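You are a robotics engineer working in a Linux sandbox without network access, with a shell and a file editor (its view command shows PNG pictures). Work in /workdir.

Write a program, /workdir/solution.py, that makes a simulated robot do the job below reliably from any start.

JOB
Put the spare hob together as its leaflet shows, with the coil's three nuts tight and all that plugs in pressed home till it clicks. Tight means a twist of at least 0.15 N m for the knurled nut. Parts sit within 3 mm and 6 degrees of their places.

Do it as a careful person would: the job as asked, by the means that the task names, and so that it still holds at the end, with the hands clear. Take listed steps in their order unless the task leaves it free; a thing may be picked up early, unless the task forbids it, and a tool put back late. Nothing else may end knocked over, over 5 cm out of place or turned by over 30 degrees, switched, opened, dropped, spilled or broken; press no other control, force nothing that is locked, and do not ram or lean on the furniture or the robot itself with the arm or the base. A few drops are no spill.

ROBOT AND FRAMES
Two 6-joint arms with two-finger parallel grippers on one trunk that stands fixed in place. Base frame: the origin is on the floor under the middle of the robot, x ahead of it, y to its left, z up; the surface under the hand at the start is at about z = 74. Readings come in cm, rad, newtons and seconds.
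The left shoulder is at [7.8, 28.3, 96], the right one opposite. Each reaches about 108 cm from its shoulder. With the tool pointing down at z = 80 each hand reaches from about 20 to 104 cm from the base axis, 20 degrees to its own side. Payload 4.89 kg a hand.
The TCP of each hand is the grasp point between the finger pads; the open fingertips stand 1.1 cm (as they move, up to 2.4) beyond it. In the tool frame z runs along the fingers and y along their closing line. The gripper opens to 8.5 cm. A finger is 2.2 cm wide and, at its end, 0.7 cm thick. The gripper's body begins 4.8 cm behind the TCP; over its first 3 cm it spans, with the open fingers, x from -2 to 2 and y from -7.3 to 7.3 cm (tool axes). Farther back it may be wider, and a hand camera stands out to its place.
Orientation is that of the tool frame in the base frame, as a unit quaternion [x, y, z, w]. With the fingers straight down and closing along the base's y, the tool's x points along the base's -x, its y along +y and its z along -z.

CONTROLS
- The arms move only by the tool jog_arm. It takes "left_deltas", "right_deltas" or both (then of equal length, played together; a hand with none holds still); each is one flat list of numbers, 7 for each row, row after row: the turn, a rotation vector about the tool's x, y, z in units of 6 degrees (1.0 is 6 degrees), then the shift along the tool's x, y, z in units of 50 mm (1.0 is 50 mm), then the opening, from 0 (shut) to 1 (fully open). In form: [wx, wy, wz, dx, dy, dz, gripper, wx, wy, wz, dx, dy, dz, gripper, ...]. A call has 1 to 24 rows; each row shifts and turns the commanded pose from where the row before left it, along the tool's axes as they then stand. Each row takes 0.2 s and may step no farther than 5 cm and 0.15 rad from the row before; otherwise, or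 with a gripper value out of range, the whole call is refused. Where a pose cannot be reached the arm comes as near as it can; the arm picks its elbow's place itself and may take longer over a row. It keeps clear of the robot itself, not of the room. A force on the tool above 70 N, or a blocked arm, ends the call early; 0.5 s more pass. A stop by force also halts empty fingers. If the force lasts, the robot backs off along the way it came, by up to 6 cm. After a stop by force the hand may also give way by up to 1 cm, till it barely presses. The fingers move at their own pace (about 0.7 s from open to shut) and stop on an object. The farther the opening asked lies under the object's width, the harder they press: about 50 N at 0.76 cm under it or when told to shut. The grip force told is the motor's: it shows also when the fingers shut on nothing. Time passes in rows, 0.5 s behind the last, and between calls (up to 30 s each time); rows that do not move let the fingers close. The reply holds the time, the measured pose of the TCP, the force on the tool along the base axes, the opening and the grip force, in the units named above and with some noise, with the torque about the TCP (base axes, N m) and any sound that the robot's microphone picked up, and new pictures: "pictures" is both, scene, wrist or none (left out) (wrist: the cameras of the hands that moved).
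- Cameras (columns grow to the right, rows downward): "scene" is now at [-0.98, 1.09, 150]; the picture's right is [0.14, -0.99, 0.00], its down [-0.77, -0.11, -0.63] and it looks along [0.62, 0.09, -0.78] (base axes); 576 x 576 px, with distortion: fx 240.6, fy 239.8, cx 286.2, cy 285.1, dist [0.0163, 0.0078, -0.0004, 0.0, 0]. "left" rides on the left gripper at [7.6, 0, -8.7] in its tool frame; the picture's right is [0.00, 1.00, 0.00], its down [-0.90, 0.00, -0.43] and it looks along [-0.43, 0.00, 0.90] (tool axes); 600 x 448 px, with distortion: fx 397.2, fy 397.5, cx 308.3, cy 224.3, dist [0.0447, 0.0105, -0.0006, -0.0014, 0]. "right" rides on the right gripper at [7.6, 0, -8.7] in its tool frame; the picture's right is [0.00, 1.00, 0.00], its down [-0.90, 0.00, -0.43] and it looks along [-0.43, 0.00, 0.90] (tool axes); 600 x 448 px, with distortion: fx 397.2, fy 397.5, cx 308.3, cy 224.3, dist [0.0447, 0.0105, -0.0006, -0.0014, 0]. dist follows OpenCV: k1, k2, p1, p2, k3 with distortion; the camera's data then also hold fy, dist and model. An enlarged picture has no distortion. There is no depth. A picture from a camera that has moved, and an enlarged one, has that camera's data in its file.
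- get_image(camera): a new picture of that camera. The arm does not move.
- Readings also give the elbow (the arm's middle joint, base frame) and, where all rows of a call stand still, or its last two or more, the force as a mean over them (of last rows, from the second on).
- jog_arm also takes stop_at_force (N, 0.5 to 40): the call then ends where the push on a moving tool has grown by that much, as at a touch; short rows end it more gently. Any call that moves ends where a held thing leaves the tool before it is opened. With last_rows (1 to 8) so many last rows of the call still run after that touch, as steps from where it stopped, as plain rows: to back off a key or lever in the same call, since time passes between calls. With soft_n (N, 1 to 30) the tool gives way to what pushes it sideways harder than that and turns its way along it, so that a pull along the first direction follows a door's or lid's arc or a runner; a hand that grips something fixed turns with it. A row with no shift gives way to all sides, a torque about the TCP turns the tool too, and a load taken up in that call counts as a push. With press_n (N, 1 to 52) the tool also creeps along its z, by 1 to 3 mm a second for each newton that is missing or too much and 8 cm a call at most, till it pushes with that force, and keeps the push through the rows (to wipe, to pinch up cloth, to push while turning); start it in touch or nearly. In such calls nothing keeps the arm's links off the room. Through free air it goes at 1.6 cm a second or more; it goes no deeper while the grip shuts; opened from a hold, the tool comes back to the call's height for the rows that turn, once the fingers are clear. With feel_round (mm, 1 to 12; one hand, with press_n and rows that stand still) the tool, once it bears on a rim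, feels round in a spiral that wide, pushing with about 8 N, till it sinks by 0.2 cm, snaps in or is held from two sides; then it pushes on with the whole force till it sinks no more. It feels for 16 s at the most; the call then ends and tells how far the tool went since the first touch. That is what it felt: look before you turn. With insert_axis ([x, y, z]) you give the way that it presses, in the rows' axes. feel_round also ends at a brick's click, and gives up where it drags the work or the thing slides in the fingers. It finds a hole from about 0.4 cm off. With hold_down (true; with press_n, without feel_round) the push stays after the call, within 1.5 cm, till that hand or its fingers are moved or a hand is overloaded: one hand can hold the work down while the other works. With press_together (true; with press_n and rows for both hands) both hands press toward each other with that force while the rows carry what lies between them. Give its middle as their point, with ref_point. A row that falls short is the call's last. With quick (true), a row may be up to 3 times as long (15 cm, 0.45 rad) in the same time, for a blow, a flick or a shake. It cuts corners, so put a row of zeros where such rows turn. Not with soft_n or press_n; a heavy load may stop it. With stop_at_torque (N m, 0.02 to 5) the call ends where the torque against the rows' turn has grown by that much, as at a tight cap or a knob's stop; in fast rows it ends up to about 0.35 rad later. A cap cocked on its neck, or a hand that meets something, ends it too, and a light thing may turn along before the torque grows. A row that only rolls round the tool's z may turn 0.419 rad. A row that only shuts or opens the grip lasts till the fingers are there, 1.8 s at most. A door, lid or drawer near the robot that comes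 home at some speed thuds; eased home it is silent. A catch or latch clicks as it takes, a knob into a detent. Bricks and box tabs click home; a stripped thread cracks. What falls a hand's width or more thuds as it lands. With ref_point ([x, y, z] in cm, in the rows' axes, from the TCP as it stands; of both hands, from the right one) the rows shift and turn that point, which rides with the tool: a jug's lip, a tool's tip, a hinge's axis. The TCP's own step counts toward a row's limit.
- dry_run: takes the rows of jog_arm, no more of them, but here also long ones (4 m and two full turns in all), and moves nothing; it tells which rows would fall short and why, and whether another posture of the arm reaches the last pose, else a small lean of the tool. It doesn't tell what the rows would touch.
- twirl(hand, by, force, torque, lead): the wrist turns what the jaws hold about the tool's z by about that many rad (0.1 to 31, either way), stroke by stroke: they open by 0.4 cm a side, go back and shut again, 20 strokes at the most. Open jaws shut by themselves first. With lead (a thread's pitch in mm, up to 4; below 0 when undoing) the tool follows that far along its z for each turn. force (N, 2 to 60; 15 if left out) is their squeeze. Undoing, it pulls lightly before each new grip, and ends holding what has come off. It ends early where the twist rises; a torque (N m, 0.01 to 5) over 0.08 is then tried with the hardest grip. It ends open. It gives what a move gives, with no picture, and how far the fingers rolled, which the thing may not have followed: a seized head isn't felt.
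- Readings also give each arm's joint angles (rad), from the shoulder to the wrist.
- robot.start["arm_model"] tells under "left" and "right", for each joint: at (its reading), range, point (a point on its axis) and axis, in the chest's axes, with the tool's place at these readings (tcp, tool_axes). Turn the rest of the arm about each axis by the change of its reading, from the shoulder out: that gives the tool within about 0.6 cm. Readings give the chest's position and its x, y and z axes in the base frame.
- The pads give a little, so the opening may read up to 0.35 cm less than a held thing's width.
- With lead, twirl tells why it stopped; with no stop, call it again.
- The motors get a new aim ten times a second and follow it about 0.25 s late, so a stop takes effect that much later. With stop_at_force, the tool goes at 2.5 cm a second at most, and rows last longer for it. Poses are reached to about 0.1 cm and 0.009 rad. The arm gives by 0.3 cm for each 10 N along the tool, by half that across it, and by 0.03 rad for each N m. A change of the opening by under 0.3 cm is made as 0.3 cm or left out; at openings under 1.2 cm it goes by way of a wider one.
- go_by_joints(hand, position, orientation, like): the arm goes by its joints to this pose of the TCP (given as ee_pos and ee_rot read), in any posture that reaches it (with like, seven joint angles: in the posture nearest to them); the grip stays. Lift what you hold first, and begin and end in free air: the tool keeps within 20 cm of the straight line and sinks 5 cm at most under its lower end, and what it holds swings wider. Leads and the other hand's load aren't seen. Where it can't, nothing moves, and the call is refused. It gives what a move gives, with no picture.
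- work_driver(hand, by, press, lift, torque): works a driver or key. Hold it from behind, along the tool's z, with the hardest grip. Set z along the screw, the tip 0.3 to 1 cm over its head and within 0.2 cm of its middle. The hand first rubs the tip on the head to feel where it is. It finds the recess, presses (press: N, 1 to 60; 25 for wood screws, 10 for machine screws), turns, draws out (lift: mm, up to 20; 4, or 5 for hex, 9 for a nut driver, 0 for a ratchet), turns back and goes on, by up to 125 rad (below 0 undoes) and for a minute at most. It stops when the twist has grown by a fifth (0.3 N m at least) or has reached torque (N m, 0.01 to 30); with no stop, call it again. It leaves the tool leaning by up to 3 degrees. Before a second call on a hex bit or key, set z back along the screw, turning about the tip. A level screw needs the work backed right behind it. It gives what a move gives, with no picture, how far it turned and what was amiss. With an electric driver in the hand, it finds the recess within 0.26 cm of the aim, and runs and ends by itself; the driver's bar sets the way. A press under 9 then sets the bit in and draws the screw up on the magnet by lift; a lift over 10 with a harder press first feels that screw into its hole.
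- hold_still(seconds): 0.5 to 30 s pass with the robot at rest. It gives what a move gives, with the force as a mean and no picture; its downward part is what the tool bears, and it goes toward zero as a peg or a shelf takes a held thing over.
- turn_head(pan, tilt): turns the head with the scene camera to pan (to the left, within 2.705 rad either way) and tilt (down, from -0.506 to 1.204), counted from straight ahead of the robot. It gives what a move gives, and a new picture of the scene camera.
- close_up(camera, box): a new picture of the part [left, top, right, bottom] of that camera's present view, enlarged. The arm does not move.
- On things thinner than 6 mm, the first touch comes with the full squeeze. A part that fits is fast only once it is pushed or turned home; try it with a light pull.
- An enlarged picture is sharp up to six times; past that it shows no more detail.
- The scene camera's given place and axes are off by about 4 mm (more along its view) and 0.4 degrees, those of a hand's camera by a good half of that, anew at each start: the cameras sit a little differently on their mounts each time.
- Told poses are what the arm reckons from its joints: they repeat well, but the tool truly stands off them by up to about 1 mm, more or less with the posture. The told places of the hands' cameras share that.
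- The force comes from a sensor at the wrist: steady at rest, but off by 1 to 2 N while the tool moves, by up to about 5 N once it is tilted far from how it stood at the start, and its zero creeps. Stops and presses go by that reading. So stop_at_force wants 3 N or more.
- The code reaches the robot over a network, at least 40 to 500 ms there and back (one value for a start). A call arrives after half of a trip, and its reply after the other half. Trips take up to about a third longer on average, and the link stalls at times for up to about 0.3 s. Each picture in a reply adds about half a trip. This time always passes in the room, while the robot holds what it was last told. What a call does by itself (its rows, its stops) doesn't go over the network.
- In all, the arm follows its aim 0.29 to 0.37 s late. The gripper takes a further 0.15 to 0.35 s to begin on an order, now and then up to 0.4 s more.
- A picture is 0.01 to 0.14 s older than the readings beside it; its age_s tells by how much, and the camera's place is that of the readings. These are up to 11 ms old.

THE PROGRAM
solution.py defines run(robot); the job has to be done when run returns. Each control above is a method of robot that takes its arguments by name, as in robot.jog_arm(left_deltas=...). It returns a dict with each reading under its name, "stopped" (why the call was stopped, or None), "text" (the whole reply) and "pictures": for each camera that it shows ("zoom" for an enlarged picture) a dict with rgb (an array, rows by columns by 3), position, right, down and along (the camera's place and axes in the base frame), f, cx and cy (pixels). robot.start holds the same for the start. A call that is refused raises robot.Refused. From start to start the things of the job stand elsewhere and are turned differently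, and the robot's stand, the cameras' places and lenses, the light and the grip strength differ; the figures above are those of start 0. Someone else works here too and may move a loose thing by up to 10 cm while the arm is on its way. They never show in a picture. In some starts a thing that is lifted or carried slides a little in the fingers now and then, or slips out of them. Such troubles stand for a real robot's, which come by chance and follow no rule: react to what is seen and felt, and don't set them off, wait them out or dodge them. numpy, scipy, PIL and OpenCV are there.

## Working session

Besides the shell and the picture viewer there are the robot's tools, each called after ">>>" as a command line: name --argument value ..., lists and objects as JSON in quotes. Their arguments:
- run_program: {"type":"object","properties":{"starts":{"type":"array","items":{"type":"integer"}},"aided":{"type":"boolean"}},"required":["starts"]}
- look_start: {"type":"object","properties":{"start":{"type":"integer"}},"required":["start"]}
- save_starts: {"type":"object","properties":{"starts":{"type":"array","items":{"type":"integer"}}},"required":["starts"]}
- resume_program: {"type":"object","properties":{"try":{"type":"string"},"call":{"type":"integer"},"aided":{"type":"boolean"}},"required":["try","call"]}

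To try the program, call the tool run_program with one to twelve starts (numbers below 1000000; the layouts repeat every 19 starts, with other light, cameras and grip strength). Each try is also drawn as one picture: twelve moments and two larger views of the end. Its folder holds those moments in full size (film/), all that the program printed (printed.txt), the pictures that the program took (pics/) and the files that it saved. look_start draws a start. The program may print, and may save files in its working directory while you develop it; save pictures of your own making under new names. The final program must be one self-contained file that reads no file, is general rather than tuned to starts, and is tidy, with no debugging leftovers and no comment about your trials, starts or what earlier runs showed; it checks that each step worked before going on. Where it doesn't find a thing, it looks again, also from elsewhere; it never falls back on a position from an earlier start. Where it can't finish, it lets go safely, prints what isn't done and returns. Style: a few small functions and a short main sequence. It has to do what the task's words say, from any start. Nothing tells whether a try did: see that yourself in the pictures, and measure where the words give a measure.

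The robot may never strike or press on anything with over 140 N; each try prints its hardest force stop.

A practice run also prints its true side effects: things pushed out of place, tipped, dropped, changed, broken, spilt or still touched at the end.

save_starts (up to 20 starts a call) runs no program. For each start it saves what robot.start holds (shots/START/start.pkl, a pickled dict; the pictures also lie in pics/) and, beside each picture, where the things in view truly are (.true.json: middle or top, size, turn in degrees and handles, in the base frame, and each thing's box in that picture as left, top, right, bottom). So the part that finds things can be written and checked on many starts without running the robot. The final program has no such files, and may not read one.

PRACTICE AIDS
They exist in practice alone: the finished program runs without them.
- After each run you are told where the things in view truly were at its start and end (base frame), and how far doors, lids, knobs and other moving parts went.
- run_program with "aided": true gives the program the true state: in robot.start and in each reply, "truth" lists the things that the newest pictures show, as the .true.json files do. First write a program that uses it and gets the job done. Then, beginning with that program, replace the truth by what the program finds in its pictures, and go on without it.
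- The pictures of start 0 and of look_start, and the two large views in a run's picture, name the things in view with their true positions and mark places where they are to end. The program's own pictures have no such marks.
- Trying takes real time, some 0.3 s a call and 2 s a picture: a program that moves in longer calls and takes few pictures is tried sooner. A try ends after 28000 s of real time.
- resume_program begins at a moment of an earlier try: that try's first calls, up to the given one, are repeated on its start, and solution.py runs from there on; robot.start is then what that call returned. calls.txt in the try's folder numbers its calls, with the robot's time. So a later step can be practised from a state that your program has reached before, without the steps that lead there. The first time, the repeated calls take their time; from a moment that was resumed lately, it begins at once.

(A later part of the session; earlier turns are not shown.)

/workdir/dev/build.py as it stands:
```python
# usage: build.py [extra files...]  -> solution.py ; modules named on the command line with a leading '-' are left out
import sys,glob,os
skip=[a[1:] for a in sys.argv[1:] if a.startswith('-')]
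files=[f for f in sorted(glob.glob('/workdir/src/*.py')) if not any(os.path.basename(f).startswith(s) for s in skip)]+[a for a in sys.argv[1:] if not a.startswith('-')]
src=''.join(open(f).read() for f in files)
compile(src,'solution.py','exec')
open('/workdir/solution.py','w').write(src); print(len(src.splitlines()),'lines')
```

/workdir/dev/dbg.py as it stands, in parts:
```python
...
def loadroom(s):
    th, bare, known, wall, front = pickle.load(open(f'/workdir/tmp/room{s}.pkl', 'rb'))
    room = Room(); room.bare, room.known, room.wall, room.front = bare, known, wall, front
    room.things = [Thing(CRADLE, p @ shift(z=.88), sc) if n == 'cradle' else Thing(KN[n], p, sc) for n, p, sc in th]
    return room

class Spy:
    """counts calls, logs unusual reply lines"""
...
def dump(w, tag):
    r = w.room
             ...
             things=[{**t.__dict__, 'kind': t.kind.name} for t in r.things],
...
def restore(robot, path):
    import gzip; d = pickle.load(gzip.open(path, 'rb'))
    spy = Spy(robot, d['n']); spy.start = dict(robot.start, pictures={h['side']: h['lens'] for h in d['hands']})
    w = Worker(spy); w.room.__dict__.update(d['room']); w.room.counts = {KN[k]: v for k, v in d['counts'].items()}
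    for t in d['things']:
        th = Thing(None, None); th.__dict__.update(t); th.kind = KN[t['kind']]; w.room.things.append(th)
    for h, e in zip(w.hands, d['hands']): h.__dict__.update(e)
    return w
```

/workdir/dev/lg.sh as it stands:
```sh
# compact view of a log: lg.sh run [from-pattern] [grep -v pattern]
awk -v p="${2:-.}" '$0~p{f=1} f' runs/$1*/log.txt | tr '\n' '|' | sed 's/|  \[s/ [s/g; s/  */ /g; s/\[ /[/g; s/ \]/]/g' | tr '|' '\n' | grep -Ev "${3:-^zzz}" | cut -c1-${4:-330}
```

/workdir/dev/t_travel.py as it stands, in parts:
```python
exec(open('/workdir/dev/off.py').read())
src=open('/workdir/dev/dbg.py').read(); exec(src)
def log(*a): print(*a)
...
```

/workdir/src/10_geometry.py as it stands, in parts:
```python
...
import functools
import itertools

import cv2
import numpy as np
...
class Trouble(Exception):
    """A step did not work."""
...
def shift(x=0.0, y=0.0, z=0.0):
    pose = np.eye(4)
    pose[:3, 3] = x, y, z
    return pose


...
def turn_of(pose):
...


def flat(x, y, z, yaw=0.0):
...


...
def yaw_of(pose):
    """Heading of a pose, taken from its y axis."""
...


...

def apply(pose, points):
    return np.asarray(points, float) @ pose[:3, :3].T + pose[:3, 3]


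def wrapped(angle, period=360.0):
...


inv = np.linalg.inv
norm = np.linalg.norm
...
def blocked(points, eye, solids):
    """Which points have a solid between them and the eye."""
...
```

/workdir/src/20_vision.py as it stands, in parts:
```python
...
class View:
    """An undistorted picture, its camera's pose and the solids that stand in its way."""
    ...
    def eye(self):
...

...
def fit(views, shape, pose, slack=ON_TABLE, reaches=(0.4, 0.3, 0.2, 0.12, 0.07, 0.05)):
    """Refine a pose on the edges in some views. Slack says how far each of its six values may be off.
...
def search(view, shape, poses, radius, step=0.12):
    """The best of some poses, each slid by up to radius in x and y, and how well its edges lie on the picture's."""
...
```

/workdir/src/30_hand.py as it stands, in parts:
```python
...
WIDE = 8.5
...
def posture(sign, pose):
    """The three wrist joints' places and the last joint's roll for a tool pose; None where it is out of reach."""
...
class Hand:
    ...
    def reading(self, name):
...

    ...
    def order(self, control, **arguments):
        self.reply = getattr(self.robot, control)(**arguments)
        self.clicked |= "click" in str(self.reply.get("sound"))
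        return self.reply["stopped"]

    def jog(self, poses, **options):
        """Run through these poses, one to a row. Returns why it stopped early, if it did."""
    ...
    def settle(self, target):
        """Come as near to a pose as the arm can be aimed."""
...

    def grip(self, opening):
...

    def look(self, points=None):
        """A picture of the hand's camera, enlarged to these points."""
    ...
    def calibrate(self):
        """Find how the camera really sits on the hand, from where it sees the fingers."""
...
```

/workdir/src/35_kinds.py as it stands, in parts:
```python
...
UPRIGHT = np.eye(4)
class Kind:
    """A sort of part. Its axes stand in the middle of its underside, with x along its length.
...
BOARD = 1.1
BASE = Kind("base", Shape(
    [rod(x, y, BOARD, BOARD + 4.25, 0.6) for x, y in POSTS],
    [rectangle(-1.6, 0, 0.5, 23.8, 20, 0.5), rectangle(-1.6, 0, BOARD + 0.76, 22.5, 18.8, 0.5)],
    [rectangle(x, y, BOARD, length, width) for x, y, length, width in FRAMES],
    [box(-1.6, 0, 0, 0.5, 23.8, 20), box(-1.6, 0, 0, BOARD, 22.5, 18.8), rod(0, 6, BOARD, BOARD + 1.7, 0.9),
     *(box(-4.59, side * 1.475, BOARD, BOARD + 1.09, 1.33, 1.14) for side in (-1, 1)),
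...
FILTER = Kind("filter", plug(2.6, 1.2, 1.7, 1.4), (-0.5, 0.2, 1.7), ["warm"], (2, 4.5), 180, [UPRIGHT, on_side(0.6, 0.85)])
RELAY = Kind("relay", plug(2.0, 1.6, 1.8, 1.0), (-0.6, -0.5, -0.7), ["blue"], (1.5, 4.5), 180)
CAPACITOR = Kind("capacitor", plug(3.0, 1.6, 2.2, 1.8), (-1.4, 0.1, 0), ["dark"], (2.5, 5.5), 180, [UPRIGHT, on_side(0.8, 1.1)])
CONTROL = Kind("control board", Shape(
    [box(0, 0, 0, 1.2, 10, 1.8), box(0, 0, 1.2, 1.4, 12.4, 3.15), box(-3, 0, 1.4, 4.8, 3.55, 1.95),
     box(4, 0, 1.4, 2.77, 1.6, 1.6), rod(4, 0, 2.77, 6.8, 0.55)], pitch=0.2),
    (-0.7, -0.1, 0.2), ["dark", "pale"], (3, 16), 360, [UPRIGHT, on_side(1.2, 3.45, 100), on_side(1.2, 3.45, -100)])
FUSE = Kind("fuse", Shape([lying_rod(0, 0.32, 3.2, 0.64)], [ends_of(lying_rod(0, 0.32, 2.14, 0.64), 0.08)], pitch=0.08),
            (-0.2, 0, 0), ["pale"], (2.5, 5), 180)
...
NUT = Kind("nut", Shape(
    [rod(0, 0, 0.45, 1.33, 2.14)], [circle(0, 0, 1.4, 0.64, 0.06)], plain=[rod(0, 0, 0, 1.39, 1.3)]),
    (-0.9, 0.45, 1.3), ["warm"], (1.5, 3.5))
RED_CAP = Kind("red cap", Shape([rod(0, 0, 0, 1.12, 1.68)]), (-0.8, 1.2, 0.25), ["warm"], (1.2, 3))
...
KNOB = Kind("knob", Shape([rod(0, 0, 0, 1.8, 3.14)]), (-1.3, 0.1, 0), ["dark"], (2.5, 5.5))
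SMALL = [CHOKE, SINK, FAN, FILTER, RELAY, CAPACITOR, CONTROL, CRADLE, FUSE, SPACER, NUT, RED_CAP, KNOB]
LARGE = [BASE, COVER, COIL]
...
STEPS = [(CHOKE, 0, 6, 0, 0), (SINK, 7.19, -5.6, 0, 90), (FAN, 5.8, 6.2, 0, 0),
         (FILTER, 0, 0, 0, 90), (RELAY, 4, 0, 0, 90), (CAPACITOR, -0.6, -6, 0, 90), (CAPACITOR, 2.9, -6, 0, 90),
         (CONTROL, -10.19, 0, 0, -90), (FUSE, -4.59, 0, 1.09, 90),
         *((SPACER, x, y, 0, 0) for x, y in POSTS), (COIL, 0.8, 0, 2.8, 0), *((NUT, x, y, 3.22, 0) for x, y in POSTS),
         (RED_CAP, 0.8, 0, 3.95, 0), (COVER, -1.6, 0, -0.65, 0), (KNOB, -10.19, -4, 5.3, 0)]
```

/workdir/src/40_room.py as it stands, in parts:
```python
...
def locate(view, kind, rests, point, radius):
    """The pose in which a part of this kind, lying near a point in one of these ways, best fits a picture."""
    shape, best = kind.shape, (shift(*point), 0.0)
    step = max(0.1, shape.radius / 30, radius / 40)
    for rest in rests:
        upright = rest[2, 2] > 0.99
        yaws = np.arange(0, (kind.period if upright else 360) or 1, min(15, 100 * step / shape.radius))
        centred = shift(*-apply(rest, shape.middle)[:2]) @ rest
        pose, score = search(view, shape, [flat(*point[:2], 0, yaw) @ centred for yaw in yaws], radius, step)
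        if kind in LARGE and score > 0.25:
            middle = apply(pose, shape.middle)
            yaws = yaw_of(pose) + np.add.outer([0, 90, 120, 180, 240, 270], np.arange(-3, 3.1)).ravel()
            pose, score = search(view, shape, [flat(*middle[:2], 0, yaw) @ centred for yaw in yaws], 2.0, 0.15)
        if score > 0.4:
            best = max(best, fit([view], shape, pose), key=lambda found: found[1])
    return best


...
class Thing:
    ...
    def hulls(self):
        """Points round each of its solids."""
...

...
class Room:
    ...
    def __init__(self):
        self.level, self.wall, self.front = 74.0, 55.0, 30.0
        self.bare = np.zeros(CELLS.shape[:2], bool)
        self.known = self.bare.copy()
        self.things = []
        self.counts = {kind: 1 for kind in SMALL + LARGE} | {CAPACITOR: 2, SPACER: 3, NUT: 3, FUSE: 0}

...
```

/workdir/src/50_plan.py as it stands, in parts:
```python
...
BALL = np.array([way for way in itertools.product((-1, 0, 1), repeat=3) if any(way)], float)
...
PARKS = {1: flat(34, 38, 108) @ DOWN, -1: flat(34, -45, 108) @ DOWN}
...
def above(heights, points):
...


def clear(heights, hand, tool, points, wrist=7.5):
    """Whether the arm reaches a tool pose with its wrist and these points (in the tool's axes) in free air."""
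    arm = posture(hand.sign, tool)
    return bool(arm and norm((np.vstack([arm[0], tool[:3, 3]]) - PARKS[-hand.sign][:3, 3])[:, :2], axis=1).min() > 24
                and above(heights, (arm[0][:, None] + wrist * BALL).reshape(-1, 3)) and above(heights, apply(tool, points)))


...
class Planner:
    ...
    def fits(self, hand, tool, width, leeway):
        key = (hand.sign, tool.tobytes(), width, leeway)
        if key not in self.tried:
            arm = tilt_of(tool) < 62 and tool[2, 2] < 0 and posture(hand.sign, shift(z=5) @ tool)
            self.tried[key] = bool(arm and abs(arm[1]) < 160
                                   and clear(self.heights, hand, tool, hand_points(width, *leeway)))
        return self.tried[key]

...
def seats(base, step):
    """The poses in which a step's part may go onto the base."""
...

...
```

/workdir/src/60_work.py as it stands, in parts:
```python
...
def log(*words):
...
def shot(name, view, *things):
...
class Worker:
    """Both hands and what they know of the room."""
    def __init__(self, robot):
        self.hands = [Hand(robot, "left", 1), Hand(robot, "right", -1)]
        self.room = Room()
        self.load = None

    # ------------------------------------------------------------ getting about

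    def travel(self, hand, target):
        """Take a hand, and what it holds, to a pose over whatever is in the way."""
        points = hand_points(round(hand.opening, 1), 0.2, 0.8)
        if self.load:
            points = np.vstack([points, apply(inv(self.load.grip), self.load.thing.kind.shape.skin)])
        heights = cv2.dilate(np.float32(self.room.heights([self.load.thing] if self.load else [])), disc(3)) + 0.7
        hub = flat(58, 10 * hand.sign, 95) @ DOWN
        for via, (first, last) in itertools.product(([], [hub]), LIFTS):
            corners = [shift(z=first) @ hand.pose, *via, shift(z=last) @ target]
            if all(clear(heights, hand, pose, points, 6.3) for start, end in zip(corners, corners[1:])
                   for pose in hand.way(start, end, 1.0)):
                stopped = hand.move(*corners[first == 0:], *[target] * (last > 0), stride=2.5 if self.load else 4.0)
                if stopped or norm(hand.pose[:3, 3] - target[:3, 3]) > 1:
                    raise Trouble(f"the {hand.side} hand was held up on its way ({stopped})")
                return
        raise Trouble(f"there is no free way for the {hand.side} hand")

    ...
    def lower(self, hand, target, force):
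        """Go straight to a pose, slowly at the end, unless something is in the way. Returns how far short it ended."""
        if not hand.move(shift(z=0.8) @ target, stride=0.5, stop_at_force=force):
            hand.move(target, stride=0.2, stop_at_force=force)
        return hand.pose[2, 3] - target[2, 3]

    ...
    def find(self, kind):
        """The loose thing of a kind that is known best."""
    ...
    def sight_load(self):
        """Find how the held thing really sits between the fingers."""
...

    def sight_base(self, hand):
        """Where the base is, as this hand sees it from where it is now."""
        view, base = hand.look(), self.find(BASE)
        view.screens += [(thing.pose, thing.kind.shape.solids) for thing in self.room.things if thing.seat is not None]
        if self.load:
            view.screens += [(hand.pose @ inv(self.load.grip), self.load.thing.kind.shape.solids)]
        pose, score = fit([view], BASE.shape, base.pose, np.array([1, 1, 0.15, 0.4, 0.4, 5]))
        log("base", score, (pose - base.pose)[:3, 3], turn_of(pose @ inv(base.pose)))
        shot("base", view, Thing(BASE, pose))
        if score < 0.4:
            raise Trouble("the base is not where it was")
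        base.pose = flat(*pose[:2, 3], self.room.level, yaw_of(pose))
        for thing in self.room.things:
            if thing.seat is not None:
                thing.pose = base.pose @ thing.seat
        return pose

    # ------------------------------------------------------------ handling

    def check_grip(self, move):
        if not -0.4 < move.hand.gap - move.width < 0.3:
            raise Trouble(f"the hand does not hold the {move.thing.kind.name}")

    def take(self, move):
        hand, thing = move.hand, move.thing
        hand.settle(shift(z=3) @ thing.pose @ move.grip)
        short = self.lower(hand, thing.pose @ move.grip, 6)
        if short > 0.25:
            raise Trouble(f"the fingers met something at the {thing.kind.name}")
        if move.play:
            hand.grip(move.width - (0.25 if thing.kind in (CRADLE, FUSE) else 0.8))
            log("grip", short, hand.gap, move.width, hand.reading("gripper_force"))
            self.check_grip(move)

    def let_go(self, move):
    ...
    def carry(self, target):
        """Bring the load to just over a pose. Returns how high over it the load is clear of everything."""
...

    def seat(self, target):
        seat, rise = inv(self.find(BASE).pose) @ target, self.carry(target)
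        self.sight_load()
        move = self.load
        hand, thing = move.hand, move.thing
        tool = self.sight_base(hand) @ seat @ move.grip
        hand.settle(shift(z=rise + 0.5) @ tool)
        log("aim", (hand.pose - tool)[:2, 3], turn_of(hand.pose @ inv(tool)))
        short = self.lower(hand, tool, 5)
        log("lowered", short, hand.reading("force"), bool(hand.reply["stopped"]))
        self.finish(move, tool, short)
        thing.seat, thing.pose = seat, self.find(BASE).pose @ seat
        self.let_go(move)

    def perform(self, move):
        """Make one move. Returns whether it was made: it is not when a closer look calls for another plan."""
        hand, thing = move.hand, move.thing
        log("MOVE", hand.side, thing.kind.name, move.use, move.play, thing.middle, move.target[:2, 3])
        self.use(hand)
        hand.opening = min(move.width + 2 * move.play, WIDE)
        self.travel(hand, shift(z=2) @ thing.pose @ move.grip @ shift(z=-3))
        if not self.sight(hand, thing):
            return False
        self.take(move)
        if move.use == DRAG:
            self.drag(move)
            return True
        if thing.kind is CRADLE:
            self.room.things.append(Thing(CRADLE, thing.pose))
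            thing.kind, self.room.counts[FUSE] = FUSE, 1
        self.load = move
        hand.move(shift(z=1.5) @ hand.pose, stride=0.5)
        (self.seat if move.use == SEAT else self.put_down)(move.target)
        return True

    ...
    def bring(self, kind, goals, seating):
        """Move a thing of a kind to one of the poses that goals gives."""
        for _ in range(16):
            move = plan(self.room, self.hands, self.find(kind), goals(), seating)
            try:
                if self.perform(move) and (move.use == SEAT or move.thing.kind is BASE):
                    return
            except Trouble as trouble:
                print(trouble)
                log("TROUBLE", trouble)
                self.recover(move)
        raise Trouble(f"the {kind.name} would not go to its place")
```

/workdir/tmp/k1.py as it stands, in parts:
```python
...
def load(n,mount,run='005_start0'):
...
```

```bash
cd /workdir && sh dev/lg.sh 011 . "^(aim|grip|holes|base|held|put)" 200 | head -90; grep -n "twirl\|heard" runs/011_start11/calls.txt | head; head -5 runs/011_start11/calls.txt | cut -c1-200
```

```text
MOVE left choke 2 0.60 [57.78 -26.1 74.85] [73.5 19.22]
sight choke 0.86 [0.15 0.03] 0.46 [s001]
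lowered 0.79 [-0.1, 0.7, -0.3] stopped in row 3 (left hand): the force on the tool changed by as much as was asked; the commanded pose now lies on the row's line, as far along as the tool got None
press 10 0.16 [-2.7, 4.1, 9.5] None [] []
MOVE left heat sink 2 0.60 [66.91 -4.72 75.2] [80.87 7.56]
sight heat sink 0.77 [-0.01 0.05] -0.40 [s004]
lowered 0.15 [-0.3, 3.5, 1.5] None None
press 10 0.12 [-3.4, 4.7, 10.2] None [] []
MOVE right fan 1 0.60 [40.6 -25.58 74.75] [46. 0.]
sight fan 0.89 [0.02 -0.04] 0.17 [s007]
MOVE left fan 2 0.60 [46. 0. 74.75] [79.47 19.26]
sight fan 0.76 [-0.05 0.01] 0.10 [s009]
lowered 0.06 [2.9, 0.4, 0.5] None None
press 10 -0.14 [-2.2, 1.3, 13.0] None [] []
MOVE left filter 1 0.35 [47.22 13.15 74.6] [46. 4.]
sight filter 0.87 [0.1 0.02] 0.21 [s012]
MOVE left filter 2 0.60 [46. 4. 74.85] [73.68 13.24]
sight filter 0.90 [0. 0.23] 0.73 [s014]
lowered 0.31 [0.7, -0.5, 0.8] stopped in row 5 (left hand): the force on the tool changed by as much as was asked; the commanded pose now lies on the row's line, as far along as the tool got None
press 10 0.27 [-0.4, -0.2, 9.7] None [] []
press 25 0.15 [-7.1, 2.3, 25.1] None [] []
press 48 -0.42 [-3.2, -0.1, 4.6] stopped in row 8 (left hand): the force on the tool passed its limit at 85 N (the readings are from after the stop); the commanded pose is now the measured one [] []
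MOVE left relay 2 0.60 [66.89 -18.14 74.9] [77.48 13.28]
sight relay 0.83 [0.05 0.12] -0.85 [s017]
lowered 0.54 [1.1, -0.2, 1.1] stopped in row 3 (left hand): the force on the tool changed by as much as was asked; the commanded pose now lies on the row's line, as far along as the tool got None
press 10 0.46 [-0.2, 3.4, 10.2] None [] []
press 25 -0.04 [-4.0, 3.0, 24.1] None [] []
press 48 -0.06 [-10.9, 5.8, 47.7] None [] []
MOVE left capacitor 1 0.35 [59.13 -18.3 74.8] [46. 4.]
sight capacitor 0.88 [0.2 0.16] 0.32 [s020]
MOVE left capacitor 1 0.35 [59.34 -18.14 74.8] [46. 4.]
sight capacitor 0.87 [-0.3 -0.17] -0.27 [s021]
MOVE left capacitor 2 0.60 [46. 4. 75.1] [72.89 7.3]
sight capacitor 0.73 [-0.3 -0.26] 0.37 [s023]
lowered 0.45 [1.6, -1.0, 0.0] stopped in row 4 (left hand): the force on the tool changed by as much as was asked; the commanded pose now lies on the row's line, as far along as the tool got None
press 10 0.39 [0.7, 0.3, 9.6] None [] []
press 25 -0.19 [-4.1, 2.7, 24.3] None [] []
press 48 -0.57 [-7.8, 5.1, 48.7] None [] []
MOVE left capacitor 1 0.35 [52.92 22.75 74.8] [46. 4.]
TROUBLE there is no free way for the left hand
MOVE left capacitor 1 0.35 [52.7 22.79 74.8] [46. 4.]
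TROUBLE there is no free way for the left hand
MOVE left capacitor 1 0.35 [52.7 22.81 74.8] [46. 4.]
TROUBLE there is no free way for the left hand
MOVE left capacitor 1 0.35 [52.68 22.79 74.8] [46. 4.]
TROUBLE there is no free way for the left hand
MOVE left capacitor 1 0.35 [52.7 22.79 74.8] [46. 4.]
sight capacitor 0.97 [-0.01 0.26] 0.05 [s026]
MOVE left capacitor 2 0.60 [46. 4. 75.1] [76.57 7.24]
sight capacitor 0.74 [-0.16 0.05] 1.60 [s028]
lowered 0.40 [1.3, 0.2, 0.0] stopped in row 3 (left hand): the force on the tool changed by as much as was asked; the commanded pose now lies on the row's line, as far along as the tool got None
press 10 0.36 [-0.2, 3.9, 9.4] None [] []
press 25 -0.14 [-5.6, 6.3, 26.2] None [] []
press 48 -0.83 [-6.8, 8.3, 47.4] None [] []
MOVE left control board 1 0.60 [54.65 34.51 75.21] [43.63 -0.37]
sight control board 0.73 [-0.2 0.1] 0.03 [s031]
MOVE left control board 1 0.60 [46. 2. 75.21] [46. 2.]
sight control board 0.85 [-0.12 -0.17] -0.31 [s033]
MOVE left control board 2 0.60 [46. 2. 77.4] [63.51 13.27]
sight control board 0.82 [0.14 -0.11] -0.29 [s035]
lowered 0.20 [0.3, -0.6, 0.8] stopped in row 4 (left hand): the force on the tool changed by as much as was asked; the commanded pose now lies on the row's line, as far along as the tool got None
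press 10 0.17 [0.4, 0.5, 11.0] None [] []
press 25 0.06 [-7.0, 0.8, 23.4] None [] []
press 48 0.05 [-10.5, 4.5, 47.2] None [] []
MOVE left fuse in its cradle 2 0.60 [60.74 47.59 74.76] [68.87 13.28]
sight fuse in its cradle 0.79 [-0.19 0.36] 0.18 [s038]
lowered 0.25 [0.6, -0.6, -0.7] stopped in row 5 (left hand): the force on the tool changed by as much as was asked; the commanded pose now lies on the row's line, as far along as the tool got None
press 10 0.17 [-0.7, 4.3, 8.4] None [] []
press 25 -0.03 [-3.0, 11.8, 21.5] None [] []
press 48 -0.22 [-10.8, 22.2, 41.9] None [] []
MOVE left spacer 2 0.60 [73.89 -5.42 75.4] [81.83 13.21]
sight spacer 0.91 [0.01 0.13] 2.92 [s041]
lowered 4.32 [0.2, -0.6, -0.4] stopped in row 3 (left hand): the force on the tool changed by as much as was asked; the commanded pose now lies on the row's line, as far along as the tool got None
press 10 1.08 [-3.4, 0.0, 1.5] None [] []
MOVE left spacer 2 0.60 [60.32 -4.35 75.4] [69.92 20.76]
sight spacer 0.92 [0.02 0.06] -0.27 [s044]
lowered 0.11 [-0.3, 0.0, 0.5] stopped in row 5 (left hand): the force on the tool changed by as much as was asked; the commanded pose now lies on the row's line, as far along as the tool got None
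press 10 0.11 [-5.8, 0.5, 11.0] None [] []
MOVE right spacer 2 0.60 [71.49 -32.74 75.4] [69.89 5.74]
sight spacer 0.87 [0.09 -0.07] -2.29 [s047]
lowered 0.03 [-0.5, 0.8, 1.2] None None
press 10 0.02 [-2.6, -0.4, 10.3] None [] []
MOVE right coil 2 0.60 [83.68 -11.13 75.04] [74.44 13.11]
sight coil 0.69 [0.06 -0.] 0.03 [s050]
TROUBLE the right hand was held up on its way (stopped in row 1 (right hand): the held thing left the tool; the commanded pose is now the measured one)
MOVE right coil 2 0.60 [83.77 -11.06 75.04] [74.44 13.11]
sight coil 0.64 [-0.04 -0.13] 0.26 [s051]
lowered 0.03 [-0.6, 0.2, -1.6] None None
press 10 -0.01 [-2.5, -0.8, 6.7] None [] []
1 1.8 s jog_arm
2 1.8 s close_up
3 3.7 s jog_arm
4 3.8 s close_up
5 5.5 s jog_arm
```

```bash
cd /workdir && python3 - <<'EOF'
import re
def sub(f,a,b):
    s=open(f).read(); assert s.count(a)==1,(f,a,s.count(a)); open(f,'w').write(s.replace(a,b))
sub('src/30_hand.py','''"click" in str(self.reply.get("sound"))''','''bool(re.search("heard:.*(snap|click)", self.reply["text"]))''')
sub('src/10_geometry.py','import itertools\n','import itertools\nimport re\n')
sub('src/50_plan.py','''def clear(heights, hand, tool, points, wrist=7.5):
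    """Whether the arm reaches a tool pose with its wrist and these points (in the tool's axes) in free air."""
    arm = posture(hand.sign, tool)
    return bool(arm and norm((np.vstack([arm[0], tool[:3, 3]]) - PARKS[-hand.sign][:3, 3])[:, :2], axis=1).min() > 24
                and above(heights, (arm[0][:, None] + wrist * BALL).reshape(-1, 3)) and above(heights, apply(tool, points)))
''','''def clear(heights, hand, tool, points, spare=1.2):
    """Whether the arm reaches a tool pose with its wrist and these points (in the tool's axes) in free air."""
    arm = posture(hand.sign, tool)
    if not arm:
        return False
    apart = norm((np.vstack([arm[0], tool[:3, 3]]) - PARKS[-hand.sign][:3, 3])[:, :2], axis=1).min()
    wrist = (arm[0][:, None] + (6.3 + spare) * BALL).reshape(-1, 3)
    return apart > 20 + 4 * spare and above(heights, wrist) and above(heights, apply(tool, points))
''')
sub('src/50_plan.py','''            self.tried[key] = bool(arm and abs(arm[1]) < 160
''','''            self.tried[key] = bool(arm and abs(arm[1]) < 160 and not any(alike(tool, other) for other in self.room.shunned)
''')
sub('src/10_geometry.py','''def apply(pose''','''def alike(one, other):
    return norm(one[:3, 3] - other[:3, 3]) < 0.6 and abs(one[:3, :3] - other[:3, :3]).max() < 0.1


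def apply(pose''')
sub('src/40_room.py','''        self.things = []
''','''        self.things, self.shunned = [], []
''')
s=open('src/60_work.py').read()
s=s.replace('clear(heights, hand, pose, points, 6.3)','clear(heights, hand, pose, points, 0)')
s=s.replace('self.load = None\n\n    # ---','self.base = self.load = None\n\n    # ---')
s=s.replace('view, base = hand.look(), self.find(BASE)','view, base = hand.look(), self.base')
i=s.index('    def seat(self, target):'); j=s.index('    def perform(self')
s=s[:i]+'''    def push(self, hand, force, until=-9.0):
        """Push straight down, up to a force or a height."""
        depth = min(0.3 + 0.035 * force, hand.pose[2, 3] - until)
        hand.move(shift(z=-depth) @ hand.pose, stride=0.2, stop_at_force=force)

    def thread(self, hand, tool):
        """Lower the load onto its pegs or pins, feeling round for them if need be. Returns whether they went in."""
        for feeling in (False, True):
            if feeling:
                hand.jog([hand.pose] * 2, press_n=8, feel_round=3, insert_axis=(-hand.pose[2, :3]).tolist())
                log("felt", (hand.pose - tool)[:3, 3])
                tool = shift(*(hand.pose - tool)[:2, 3]) @ tool
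            for force in (5, 10):
                short = self.lower(hand, tool, force)
                log("lowered", short, hand.reading("force"), bool(hand.reply["stopped"]))
                if short < 0.65:
                    return True
        return False

    def seat(self, target):
        seat = inv(self.base.pose) @ target
        for _ in range(3):
            rise = self.carry(self.base.pose @ seat)
            self.sight_load()
            move, hand = self.load, self.load.hand
            tool = self.sight_base(hand) @ seat @ move.grip
            hand.settle(shift(z=rise + 0.5) @ tool)
            log("aim", (hand.pose - tool)[:2, 3], turn_of(hand.pose @ inv(tool)))
            hand.clicked = False
            if self.thread(hand, shift(z=1.0 * (move.thing.kind is NUT)) @ tool):
                self.finish(move, tool)
                move.thing.seat, move.thing.pose = seat, self.base.pose @ seat
                self.let_go(move)
                return self.review(move)
            hand.move(shift(z=rise + 1.2) @ tool, stride=1.0)
        raise Trouble(f"the {move.thing.kind.name} does not go on")

'''+s[j:]
s=s.replace('''        if not hand.move(shift(z=0.8) @ target, stride=0.5, stop_at_force=force):
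            hand.move(target''','''        near = shift(z=0.8) @ target
        if hand.pose[2, 3] < near[2, 3] + 0.3 or not hand.move(near, stride=0.5, stop_at_force=force):
            hand.move(target''')
s=s.replace('''        for _ in range(16):
''','''        self.room.shunned = []
        for _ in range(16):
''')
s=s.replace('''        hand, thing = move.hand, move.thing
        if self.load and abs''','''        hand, thing = move.hand, move.thing
        self.room.shunned.append(thing.pose @ move.grip)
        if self.load and abs''')
open('src/60_work.py','w').write(s)
sub('dev/dbg.py',"    for h, e in zip(w.hands, d['hands']): h.__dict__.update(e)\n","    for h, e in zip(w.hands, d['hands']): h.__dict__.update(e)\n    w.base = next(t for t in w.room.things if t.kind is BASE)\n")
EOF
cat > dev/e1.py <<'EOF'

def finish(self, move, tool):
    hand, kind = move.hand, move.thing.kind
    def rep(tag): log(tag, hand.pose[2, 3] - tool[2, 3], hand.reading('force'), hand.reading('torque'), bool(hand.reply['stopped']), hand.gap)
    if kind is NUT:
        self.push(hand, 6, tool[2, 3]); rep('push')
        for _ in range(4):
            hand.order('twirl', hand=hand.side, by=31, lead=1.0, torque=0.22); rep('twirl')
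            if 'twist' in hand.reply['text']: break
        return
    for n in (12, 25, 40) if kind in (FILTER, RELAY, CAPACITOR, CONTROL, FUSE, RED_CAP, KNOB) else (8,):
        self.push(hand, n); rep(f'ramp{n}')
        if hand.clicked: break
def review(self, move):
    hand, thing = move.hand, move.thing
    hand.grip(WIDE)
    seat = thing.seat; seen = self.sight_base(hand) @ seat
    view = hand.look(np.vstack(thing.hulls()))
    view.screens += [(t.pose, t.kind.shape.solids) for t in self.room.things if t.seat is not None and t is not thing]
    pose, score = fit([view], thing.kind.shape, seen)
    pose2, score2 = fit([view], thing.kind.shape, seen, np.array([.03, .03, 1, 5, 5, 5]))
    log('review', score, (pose - seen)[:2, 3], wrapped(yaw_of(pose) - yaw_of(seen)), '|', score2, (pose2 - seen)[:3, 3], turn_of(pose2 @ inv(seen)))
    shot('review', view, Thing(thing.kind, pose))
Worker.finish, Worker.review = finish, review
FROM = None
def run(robot):
    if FROM: w = restore(robot, f'/workdir/runs/{FROM[0]}/state_{FROM[1]}.pkl')
    else:
        w = Worker(Spy(robot)); w.room = loadroom(11); w.base = next(t for t in w.room.things if t.kind is BASE)
        for h in w.hands: h.calibrate()
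    try:
        for i, step in enumerate(STEPS[:LAST]):
            if FROM and i < FROM[1]: continue
            dump(w, i)
            w.bring(step[0], lambda: seats(w.base.pose, step), True)
        dump(w, LAST)
    except Trouble as e: print(e)
LAST = 14
EOF
python3 dev/build.py dev/dbg.py dev/e1.py
```

```text
1397 lines
```

>>> run_program --starts '[11]'

```text
start 11: the program ran to its end; ended at 332 s after 204 calls; force stops 0; side effects: none; picture: runs/013_start11/film.png
truly, at the start (base frame, cm): fan middle [40.7, -25.6, 74.7], turned -112.0 degrees; heat sink middle [67.0, -4.7, 75.2], turned 47.0 degrees; copper choke middle [57.9, -26.1, 74.7], turned -100.0 degrees; copper coil middle [83.9, -11.0, 74.9], turned -90.0 degrees; white spacer middle [71.6, -32.7, 75.4], turned -177.0 degrees; white spacer middle [60.4, -4.3, 75.4], turned 131.0 degrees; white spacer middle [73.9, -5.3, 75.4], turned -177.0 degrees; glass-topped cover middle [79.9, 41.8, 77.7], turned 169.0 degrees; black capacitor middle [52.8, 22.7, 74.8], turned -14.0 degrees; black capacitor middle [59.2, -18.3, 74.8], turned 117.0 degrees; blue relay middle [67.0, -18.1, 74.9], turned -142.0 degrees; yellow filter middle [47.3, 13.1, 74.6], turned 5.0 degrees; fuse middle [60.8, 47.8, 75.2], turned -90.0 degrees; control board middle [54.5, 34.6, 75.2], turned 150.0 degrees; knurled nut middle [56.8, 9.4, 74.7], turned 80.0 degrees; knurled nut middle [88.8, 3.9, 74.7], turned -23.0 degrees
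truly, at the end (base frame, cm): fan middle [80.6, 19.4, 75.8], turned -90.0 degrees; heat sink middle [81.9, 7.6, 76.3], turned 90.0 degrees; copper choke middle [74.8, 19.2, 75.8], turned -151.0 degrees; copper coil middle [83.9, -11.0, 74.9], turned -90.0 degrees; white spacer middle [71.6, -32.7, 75.4], turned -177.0 degrees; white spacer middle [60.4, -4.3, 75.4], turned 131.0 degrees; white spacer middle [73.9, -5.3, 75.4], turned -177.0 degrees; glass-topped cover middle [79.9, 41.8, 77.7], turned 169.0 degrees; black capacitor middle [52.8, 22.7, 74.8], turned -14.0 degrees; black capacitor middle [59.2, -18.3, 74.8], turned 117.0 degrees; blue relay middle [78.8, 13.2, 76.0], turned -90.0 degrees; yellow filter middle [74.8, 13.3, 76.0], turned 90.0 degrees; fuse middle [60.8, 47.8, 75.2], turned -90.0 degrees; control board middle [54.5, 34.6, 75.2], turned 150.0 degrees; knurled nut middle [56.8, 9.4, 74.7], turned 80.0 degrees; knurled nut middle [49.7, 17.9, 74.7], turned 16.0 degrees
the base is not where it was
the relay is nowhere to be seen
```

```bash
cd /workdir; sh dev/lg.sh 013 . "^zzz" 230; ls runs/013_start11/*.jpg | tail -4
```

```text
== state 0 at call 12
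MOVE left choke 2 0.60 [57.78 -26.1 74.85] [73.5 19.22]
sight choke 0.86 [0.16 0.03] -0.25 [s001]
grip 0.01 3.00 3.00 39.10
held 0.90 [-0.04 0.01 0.05] [0.11 -0.36 0.] [s002]
base 0.86 [0.18 -0.05 -0.11] [-0.06 -0.12 0.04] [s003]
aim [-0.01 -0.03] [-0.2 0.24 -0.11]
lowered 0.10 [-0.5, 0.1, 1.9] False
ramp8 0.09 [0.5, -0.5, 0.8] [0.06, 0.08, 0.01] True 3.00
base 0.89 [0.01 -0. -0.09] [-0.1 -0.14 -0.02] [s004]
review 0.90 [0.05 -0.02] -0.55 
 0.90 [0.01 0. 0.06] [0.13 1.24 0.02] [s005]
== state 1 at call 34
MOVE left heat sink 2 0.60 [66.91 -4.72 75.2] [80.87 7.56]
sight heat sink 0.80 [-0.02 0.06] -0.32 [s006]
grip -0.02 2.81 2.80 39.00
held 0.51 [-0.09 -0. 0.23] [-0.46 -0.92 -0.53] [s007]
base 0.80 [-0.22 0.13 -0.1] [-0.06 0.01 0.03] [s008]
aim [0.04 0.04] [0.25 0.04 0.1]
lowered 0.39 [2.0, 0.1, -0.8] True
ramp8 -0.02 [3.0, 1.5, 0.5] [0.08, -0.08, 0.09] False 2.81
base 0.87 [-0.04 -0.02 -0.1] [-0.02 0.01 -0.23] [s009]
review 0.85 [-0.05 -0.03] -0.30 
 0.85 [-0.03 0. -0.05] [0.27 -0.67 -0.36] [s010]
== state 2 at call 53
MOVE right fan 1 0.60 [40.6 -25.58 74.75] [46. 0.]
sight fan 0.89 [0.02 -0.05] 0.15 [s011]
grip -0.02 5.02 5.00 44.00
put 0.07 [-1.0, -0.6, 2.7]
MOVE left fan 2 0.60 [46. 0. 74.75] [79.24 19.45]
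sight fan 0.75 [-0.05 0.15] 0.13 [s012]
grip -0.02 5.02 5.00 41.00
held 0.97 [-0.16 0.02 0.23] [-0.11 -0.33 -0.08] [s013]
base 0.89 [0.18 0. -0.11] [0.06 0.01 0.02] [s014]
aim [-0.03 -0.01] [-0.07 0.12 0.04]
lowered -0.00 [0.7, -0.3, -0.2] False
ramp8 -0.12 [-0.1, -0.5, 0.4] [0.05, -0.01, 0.0] True 5.02
base 0.94 [-0. 0.01 -0.1] [0.19 -0.16 0.03] [s015]
review 0.90 [-0.04 -0.04] -0.01 
 0.95 [-0. -0.03 -0.1] [0.22 0.1 0.07] [s016]
== state 3 at call 87
MOVE left filter 1 0.35 [47.22 13.15 74.6] [46. 4.]
sight filter 0.82 [0.11 0.02] 0.07 [s017]
holes filter 1.70 -0.00 [-0.02 17.49 5.44]
grip -0.02 2.61 2.60 33.70
put 0.11 [-0.4, -0.2, 1.2]
MOVE left filter 2 0.60 [46. 4. 74.85] [73.59 13.28]
sight filter 0.90 [-0.01 0.06] 0.04 [s018]
holes filter 1.70 -0.00 [-7.44 -0.03 16.34]
grip -0.02 1.19 1.20 43.30
held 0.98 [-0.04 0.15 0.16] [0.54 1.14 0.03] [s019]
base 0.92 [-0.19 0. -0.12] [0.03 0.09 0.] [s020]
aim [-0.03 -0.03] [0.29 -0.15 0.13]
lowered 0.11 [0.3, 0.0, 2.7] False
ramp12 0.11 [0.2, -0.5, 1.3] [0.08, 0.08, 0.01] True 1.19
 #116 jog_arm heard: snap
ramp25 -0.02 [-5.6, 2.1, 23.3] [0.06, 0.31, 0.04] False 1.19
base 0.90 [-0. -0. -0.1] [0.01 0.11 -0.03] [s021]
review 0.99 [-0. -0.] 0.17 
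 0.97 [0. -0. -0.01] [-0.2 -0.22 -0.01] [s022]
== state 4 at call 121
MOVE left relay 2 0.60 [66.89 -18.14 74.9] [77.4 13.27]
sight relay 0.84 [0.05 0.13] -1.00 [s023]
holes relay 1.80 0.00 [-7.61 -0.15 16.19]
grip 0.00 1.58 1.60 40.40
held 0.64 [-0. 0.01 0.03] [0.03 -0.09 0.03] [s024]
base 0.88 [0.03 0.01 -0.07] [0.09 -0.52 0.01] [s025]
aim [0.04 -0.03] [-0.09 -0.24 -0.01]
lowered 0.53 [1.2, -1.5, 0.0] True
ramp12 0.54 [1.4, -3.3, 1.1] [0.03, 0.07, 0.01] True 1.58
ramp25 0.19 [0.1, -2.0, 16.3] [0.05, 0.08, 0.03] False 1.58
 #138 jog_arm heard: snap
ramp40 0.01 [-10.0, 1.8, 48.3] [-0.05, 0.41, -0.01] False 1.58
base 0.29 [0.2 -0.01 -0.13] [0.01 0.04 -0.03] [s026]
TROUBLE the base is not where it was
runs/013_start11/s023_sight.jpg
runs/013_start11/s024_held.jpg
runs/013_start11/s025_base.jpg
runs/013_start11/s026_base.jpg
```

```bash
cd /workdir && cat > dev/ed.py <<'EOF'
def sub(f,a,b,n=1):
    f='/workdir/'+f; s=open(f).read(); assert s.count(a)==n,(f,a,s.count(a)); open(f,'w').write(s.replace(a,b))
def between(f,a,b,new):
    """replace from the start of a up to (not including) b"""
    f='/workdir/'+f; s=open(f).read(); i=s.index(a); j=s.index(b,i) if b else len(s); open(f,'w').write(s[:i]+new+s[j:])
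EOF
python3 - <<'EOF'
exec(open('/workdir/dev/ed.py').read())
open('src/10_geometry.py','a').write('''

class Group:
    """Shapes in fixed poses that hide one another. It serves as one shape, of the size of the first."""

    def __init__(self, members):
        self.members = members
        self.middle, self.radius = members[0][1].middle, members[0][1].radius

    def outline(self, eye):
        parts = [(pose, *shape.outline(apply(inv(pose), eye))) for pose, shape in self.members]
        edges = np.vstack([np.c_[apply(pose, points), tangents @ pose[:3, :3].T, is_line]
                           for pose, points, tangents, is_line in parts])
        for pose, shape in self.members:
            edges = edges[~blocked(apply(inv(pose), edges[:, :3]), apply(inv(pose), eye), shape.solids)]
        return edges[:, :3], edges[:, 3:6], edges[:, 6] > 0
''')
EOF
cat >> dev/off.py <<'EOF'
def loadshot(f):
    d=pickle.load(open(f,'rb')); T=d['pose']
    v=View(dict(right=T[:3,0],down=T[:3,1],along=T[:3,2],position=T[:3,3],f=d['f'],cx=d['centre'][0],cy=d['centre'][1],rgb=cv2.imdecode(d['png'],1)),np.eye(4),d['screens'])
    v.things=d['things']; v.name=os.path.basename(f)[:-4]; return v
def kind_of(solids): return next((k for k in SMALL+LARGE if len(k.shape.solids)==len(solids) and np.allclose(k.shape.solids[0][2],solids[0][2]) and np.allclose(k.shape.solids[0][1],solids[0][1])),None)
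EOF
cat > tmp/t1.py <<'EOF'
exec(open('/workdir/dev/off.py').read())
for f in sorted(glob.glob('runs/011_start11/s*_base.pkl')):
    v=loadshot(f); P=v.things[0][1]; sl=np.array([1,1,.15,.4,.4,5])
    B=flat(*P[:2,3],74,yaw_of(P))
    p1,s1=fit([v],BASE.shape,B,sl)
    seated=v.screens[1:-1]; v.screens=[v.screens[0],v.screens[-1]]
    mem=[(np.eye(4),BASE.shape)]
    for pose,sol in seated:
        k=kind_of(sol); rel=inv(B)@pose
        st=min((s for s in STEPS if s[0] is k),key=lambda s:norm(rel[:2,3]-s[1:3])); mem.append((flat(st[1],st[2],BOARD+st[3],st[4]),k.shape))
    t=time.time(); p2,s2=fit([v],Group(mem),B,sl)
    print(v.name,len(mem),f'{s1:.2f} {s2:.2f}',p1[:3,3],(p2-p1)[:3,3],turn_of(p2@inv(p1)),f'{time.time()-t:.1f}s')
EOF
python3 tmp/t1.py
```

```text
s003_base 1 0.85 0.85 [73.681 13.154 73.9  ] [0. 0. 0.] [ 0.  0. -0.] 0.0s
s006_base 2 0.90 0.90 [73.669 13.066 73.859] [0. 0. 0.] [-0. -0. -0.] 0.0s
s011_base 3 0.93 0.78 [73.679 13.241 73.887] [ 0.003 -0.008 -0.01 ] [ 0.001  0.109 -0.019] 0.1s
s016_base 4 0.91 0.76 [73.475 13.286 73.857] [ 0.004 -0.004  0.009] [ 0.086 -0.04  -0.067] 0.1s
s019_base 5 0.85 0.75 [73.507 13.298 73.902] [-0.006 -0.024 -0.021] [-0.086  0.442 -0.045] 0.1s
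s025_base 6 0.93 0.75 [73.678 13.244 73.91 ] [ 0.    -0.003  0.001] [-0.052 -0.034 -0.06 ] 0.1s
s030_base 7 0.91 0.76 [73.698 13.241 73.912] [ 0.003  0.006 -0.015] [ 0.138 -0.016 -0.038] 0.1s
s037_base 8 0.89 0.68 [73.469 13.278 73.868] [ 0.001 -0.003 -0.008] [-0.013 -0.041 -0.07 ] 0.1s
s040_base 9 0.82 0.72 [73.682 12.983 74.   ] [-0.002 -0.08  -0.039] [ 0.047  0.179 -0.091] 0.1s
s043_base 10 0.79 0.69 [73.718 13.252 73.86 ] [-0.005 -0.003 -0.029] [-0.122  0.207 -0.041] 0.2s
s046_base 11 0.87 0.74 [73.694 13.235 73.896] [ 0.009  0.001 -0.023] [ 0.056 -0.155 -0.021] 0.2s
s049_base 12 0.87 0.76 [73.645 13.115 73.985] [-0.014 -0.013  0.005] [ 0.058  0.257 -0.069] 0.2s
s053_base 13 0.69 0.71 [73.702 13.144 73.902] [ 0.014 -0.068  0.031] [ 0.059  0.332 -0.113] 0.2s
```

```bash
cd /workdir && python3 - <<'EOF'
exec(open('/workdir/dev/ed.py').read())
sub('src/40_room.py','if kind in LARGE and score > 0.25:','if shape.radius > 8 and score > 0.25:')
between('src/60_work.py','    def sight_base(self','    # ------------------------------------------------------------ handling','''    def sight_base(self, hand):
        """Where the base is, with all that is on it, as this hand sees it from where it is now."""
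        view, base = hand.look(), self.base
        seated = [thing for thing in self.room.things if thing.seat is not None]
        hob = Kind("hob", Group([(UPRIGHT, BASE.shape)] + [(thing.seat, thing.kind.shape) for thing in seated]), None, period=360)
        if self.load:
            view.screens += [(hand.pose @ inv(self.load.grip), self.load.thing.kind.shape.solids)]
        slack = np.array([1, 1, 0.15, 0.4, 0.4, 5])
        pose, score = fit([view], hob.shape, base.pose, slack)
        if score < 0.55:
            moved, _ = locate(view, hob, [shift(z=self.room.level)], base.middle, 12)
            pose, score = max((pose, score), fit([view], hob.shape, moved, slack), key=lambda found: found[1])
        log("base", score, (pose - base.pose)[:3, 3], turn_of(pose @ inv(base.pose)))
        shot("base", view, Thing(hob, pose))
        if score < 0.45:
            raise Trouble("the base is not where it was")
        base.pose = flat(*pose[:2, 3], self.room.level, yaw_of(pose))
        for thing in seated:
            thing.pose = base.pose @ thing.seat
        return pose

''')
between('src/60_work.py','    def push(self','    def thread(self','''    def push(self, hand, force):
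        """Push straight down with a force, and ease off again."""
        bottom = shift(z=-0.8 - 0.06 * force) @ hand.pose
        if not hand.move(bottom, stride=0.2, stop_at_force=force):
            hand.move(shift(z=hand.pose[2, 3] - bottom[2, 3]) @ hand.pose, stride=0.5)

''')
sub('src/60_work.py','''            hand.settle(shift(z=rise + 0.5) @ tool)
''','''            if norm((hand.pose - tool)[:2, 3]) > 1.5:
                continue
            hand.settle(shift(z=rise + 0.5) @ tool)
''')
sub('dev/e1.py',"self.push(hand, 6, tool[2, 3])","self.push(hand, 5)")
sub('dev/e1.py',"FROM = None","FROM = ('013_start11', 4)")
EOF
python3 dev/build.py dev/dbg.py dev/e1.py
```

```text
1420 lines
```

>>> resume_program --try "013_start11" --call 121

```text
start 11: the program ran to its end; ended at 851 s after 325 calls; force stops 0; side effects: none; picture: runs/014_start11/film.png
truly, at the start (base frame, cm): fan middle [40.7, -25.6, 74.7], turned -112.0 degrees; heat sink middle [67.0, -4.7, 75.2], turned 47.0 degrees; copper choke middle [57.9, -26.1, 74.7], turned -100.0 degrees; copper coil middle [83.9, -11.0, 74.9], turned -90.0 degrees; white spacer middle [71.6, -32.7, 75.4], turned -177.0 degrees; white spacer middle [60.4, -4.3, 75.4], turned 131.0 degrees; white spacer middle [73.9, -5.3, 75.4], turned -177.0 degrees; glass-topped cover middle [79.9, 41.8, 77.7], turned 169.0 degrees; black capacitor middle [52.8, 22.7, 74.8], turned -14.0 degrees; black capacitor middle [59.2, -18.3, 74.8], turned 117.0 degrees; blue relay middle [67.0, -18.1, 74.9], turned -142.0 degrees; yellow filter middle [47.3, 13.1, 74.6], turned 5.0 degrees; fuse middle [60.8, 47.8, 75.2], turned -90.0 degrees; control board middle [54.5, 34.6, 75.2], turned 150.0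 degrees; knurled nut middle [56.8, 9.4, 74.7], turned 80.0 degrees; knurled nut middle [88.8, 3.9, 74.7], turned -23.0 degrees
truly, at the end (base frame, cm): fan middle [79.4, 19.4, 75.8], turned -90.0 degrees; heat sink middle [80.7, 7.7, 76.3], turned 90.0 degrees; copper coil middle [75.4, 13.3, 78.7], turned -90.0 degrees; white spacer middle [69.7, 20.8, 76.5], turned 123.0 degrees; white spacer middle [81.9, 13.3, 76.5], turned -176.0 degrees; glass-topped cover middle [79.9, 41.8, 77.7], turned 169.0 degrees; black capacitor middle [76.4, 7.3, 76.2], turned -90.0 degrees; yellow filter middle [73.6, 13.3, 76.0], turned 90.0 degrees; fuse middle [69.0, 13.2, 76.5], turned -90.0 degrees; control board middle [63.4, 13.3, 78.6], turned -90.0 degrees; knurled nut middle [56.8, 9.4, 74.7], turned 79.0 degrees; knurled nut middle [81.9, 13.3, 79.0], turned -32.0 degrees; knurled nut middle [49.7, 17.9, 74.7], turned 16.0 degrees; red heat sensor middle [62.8, -27.3, 74.5], turned -40.0 degrees; hob knob middle [57.4, -12.6, 74.9], turned -165.0 degrees; spare hob base middle [72.0, 13.3, 76.7], turned -90.0 degrees
there is no free way for the left hand
the hand does not hold the nut
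```

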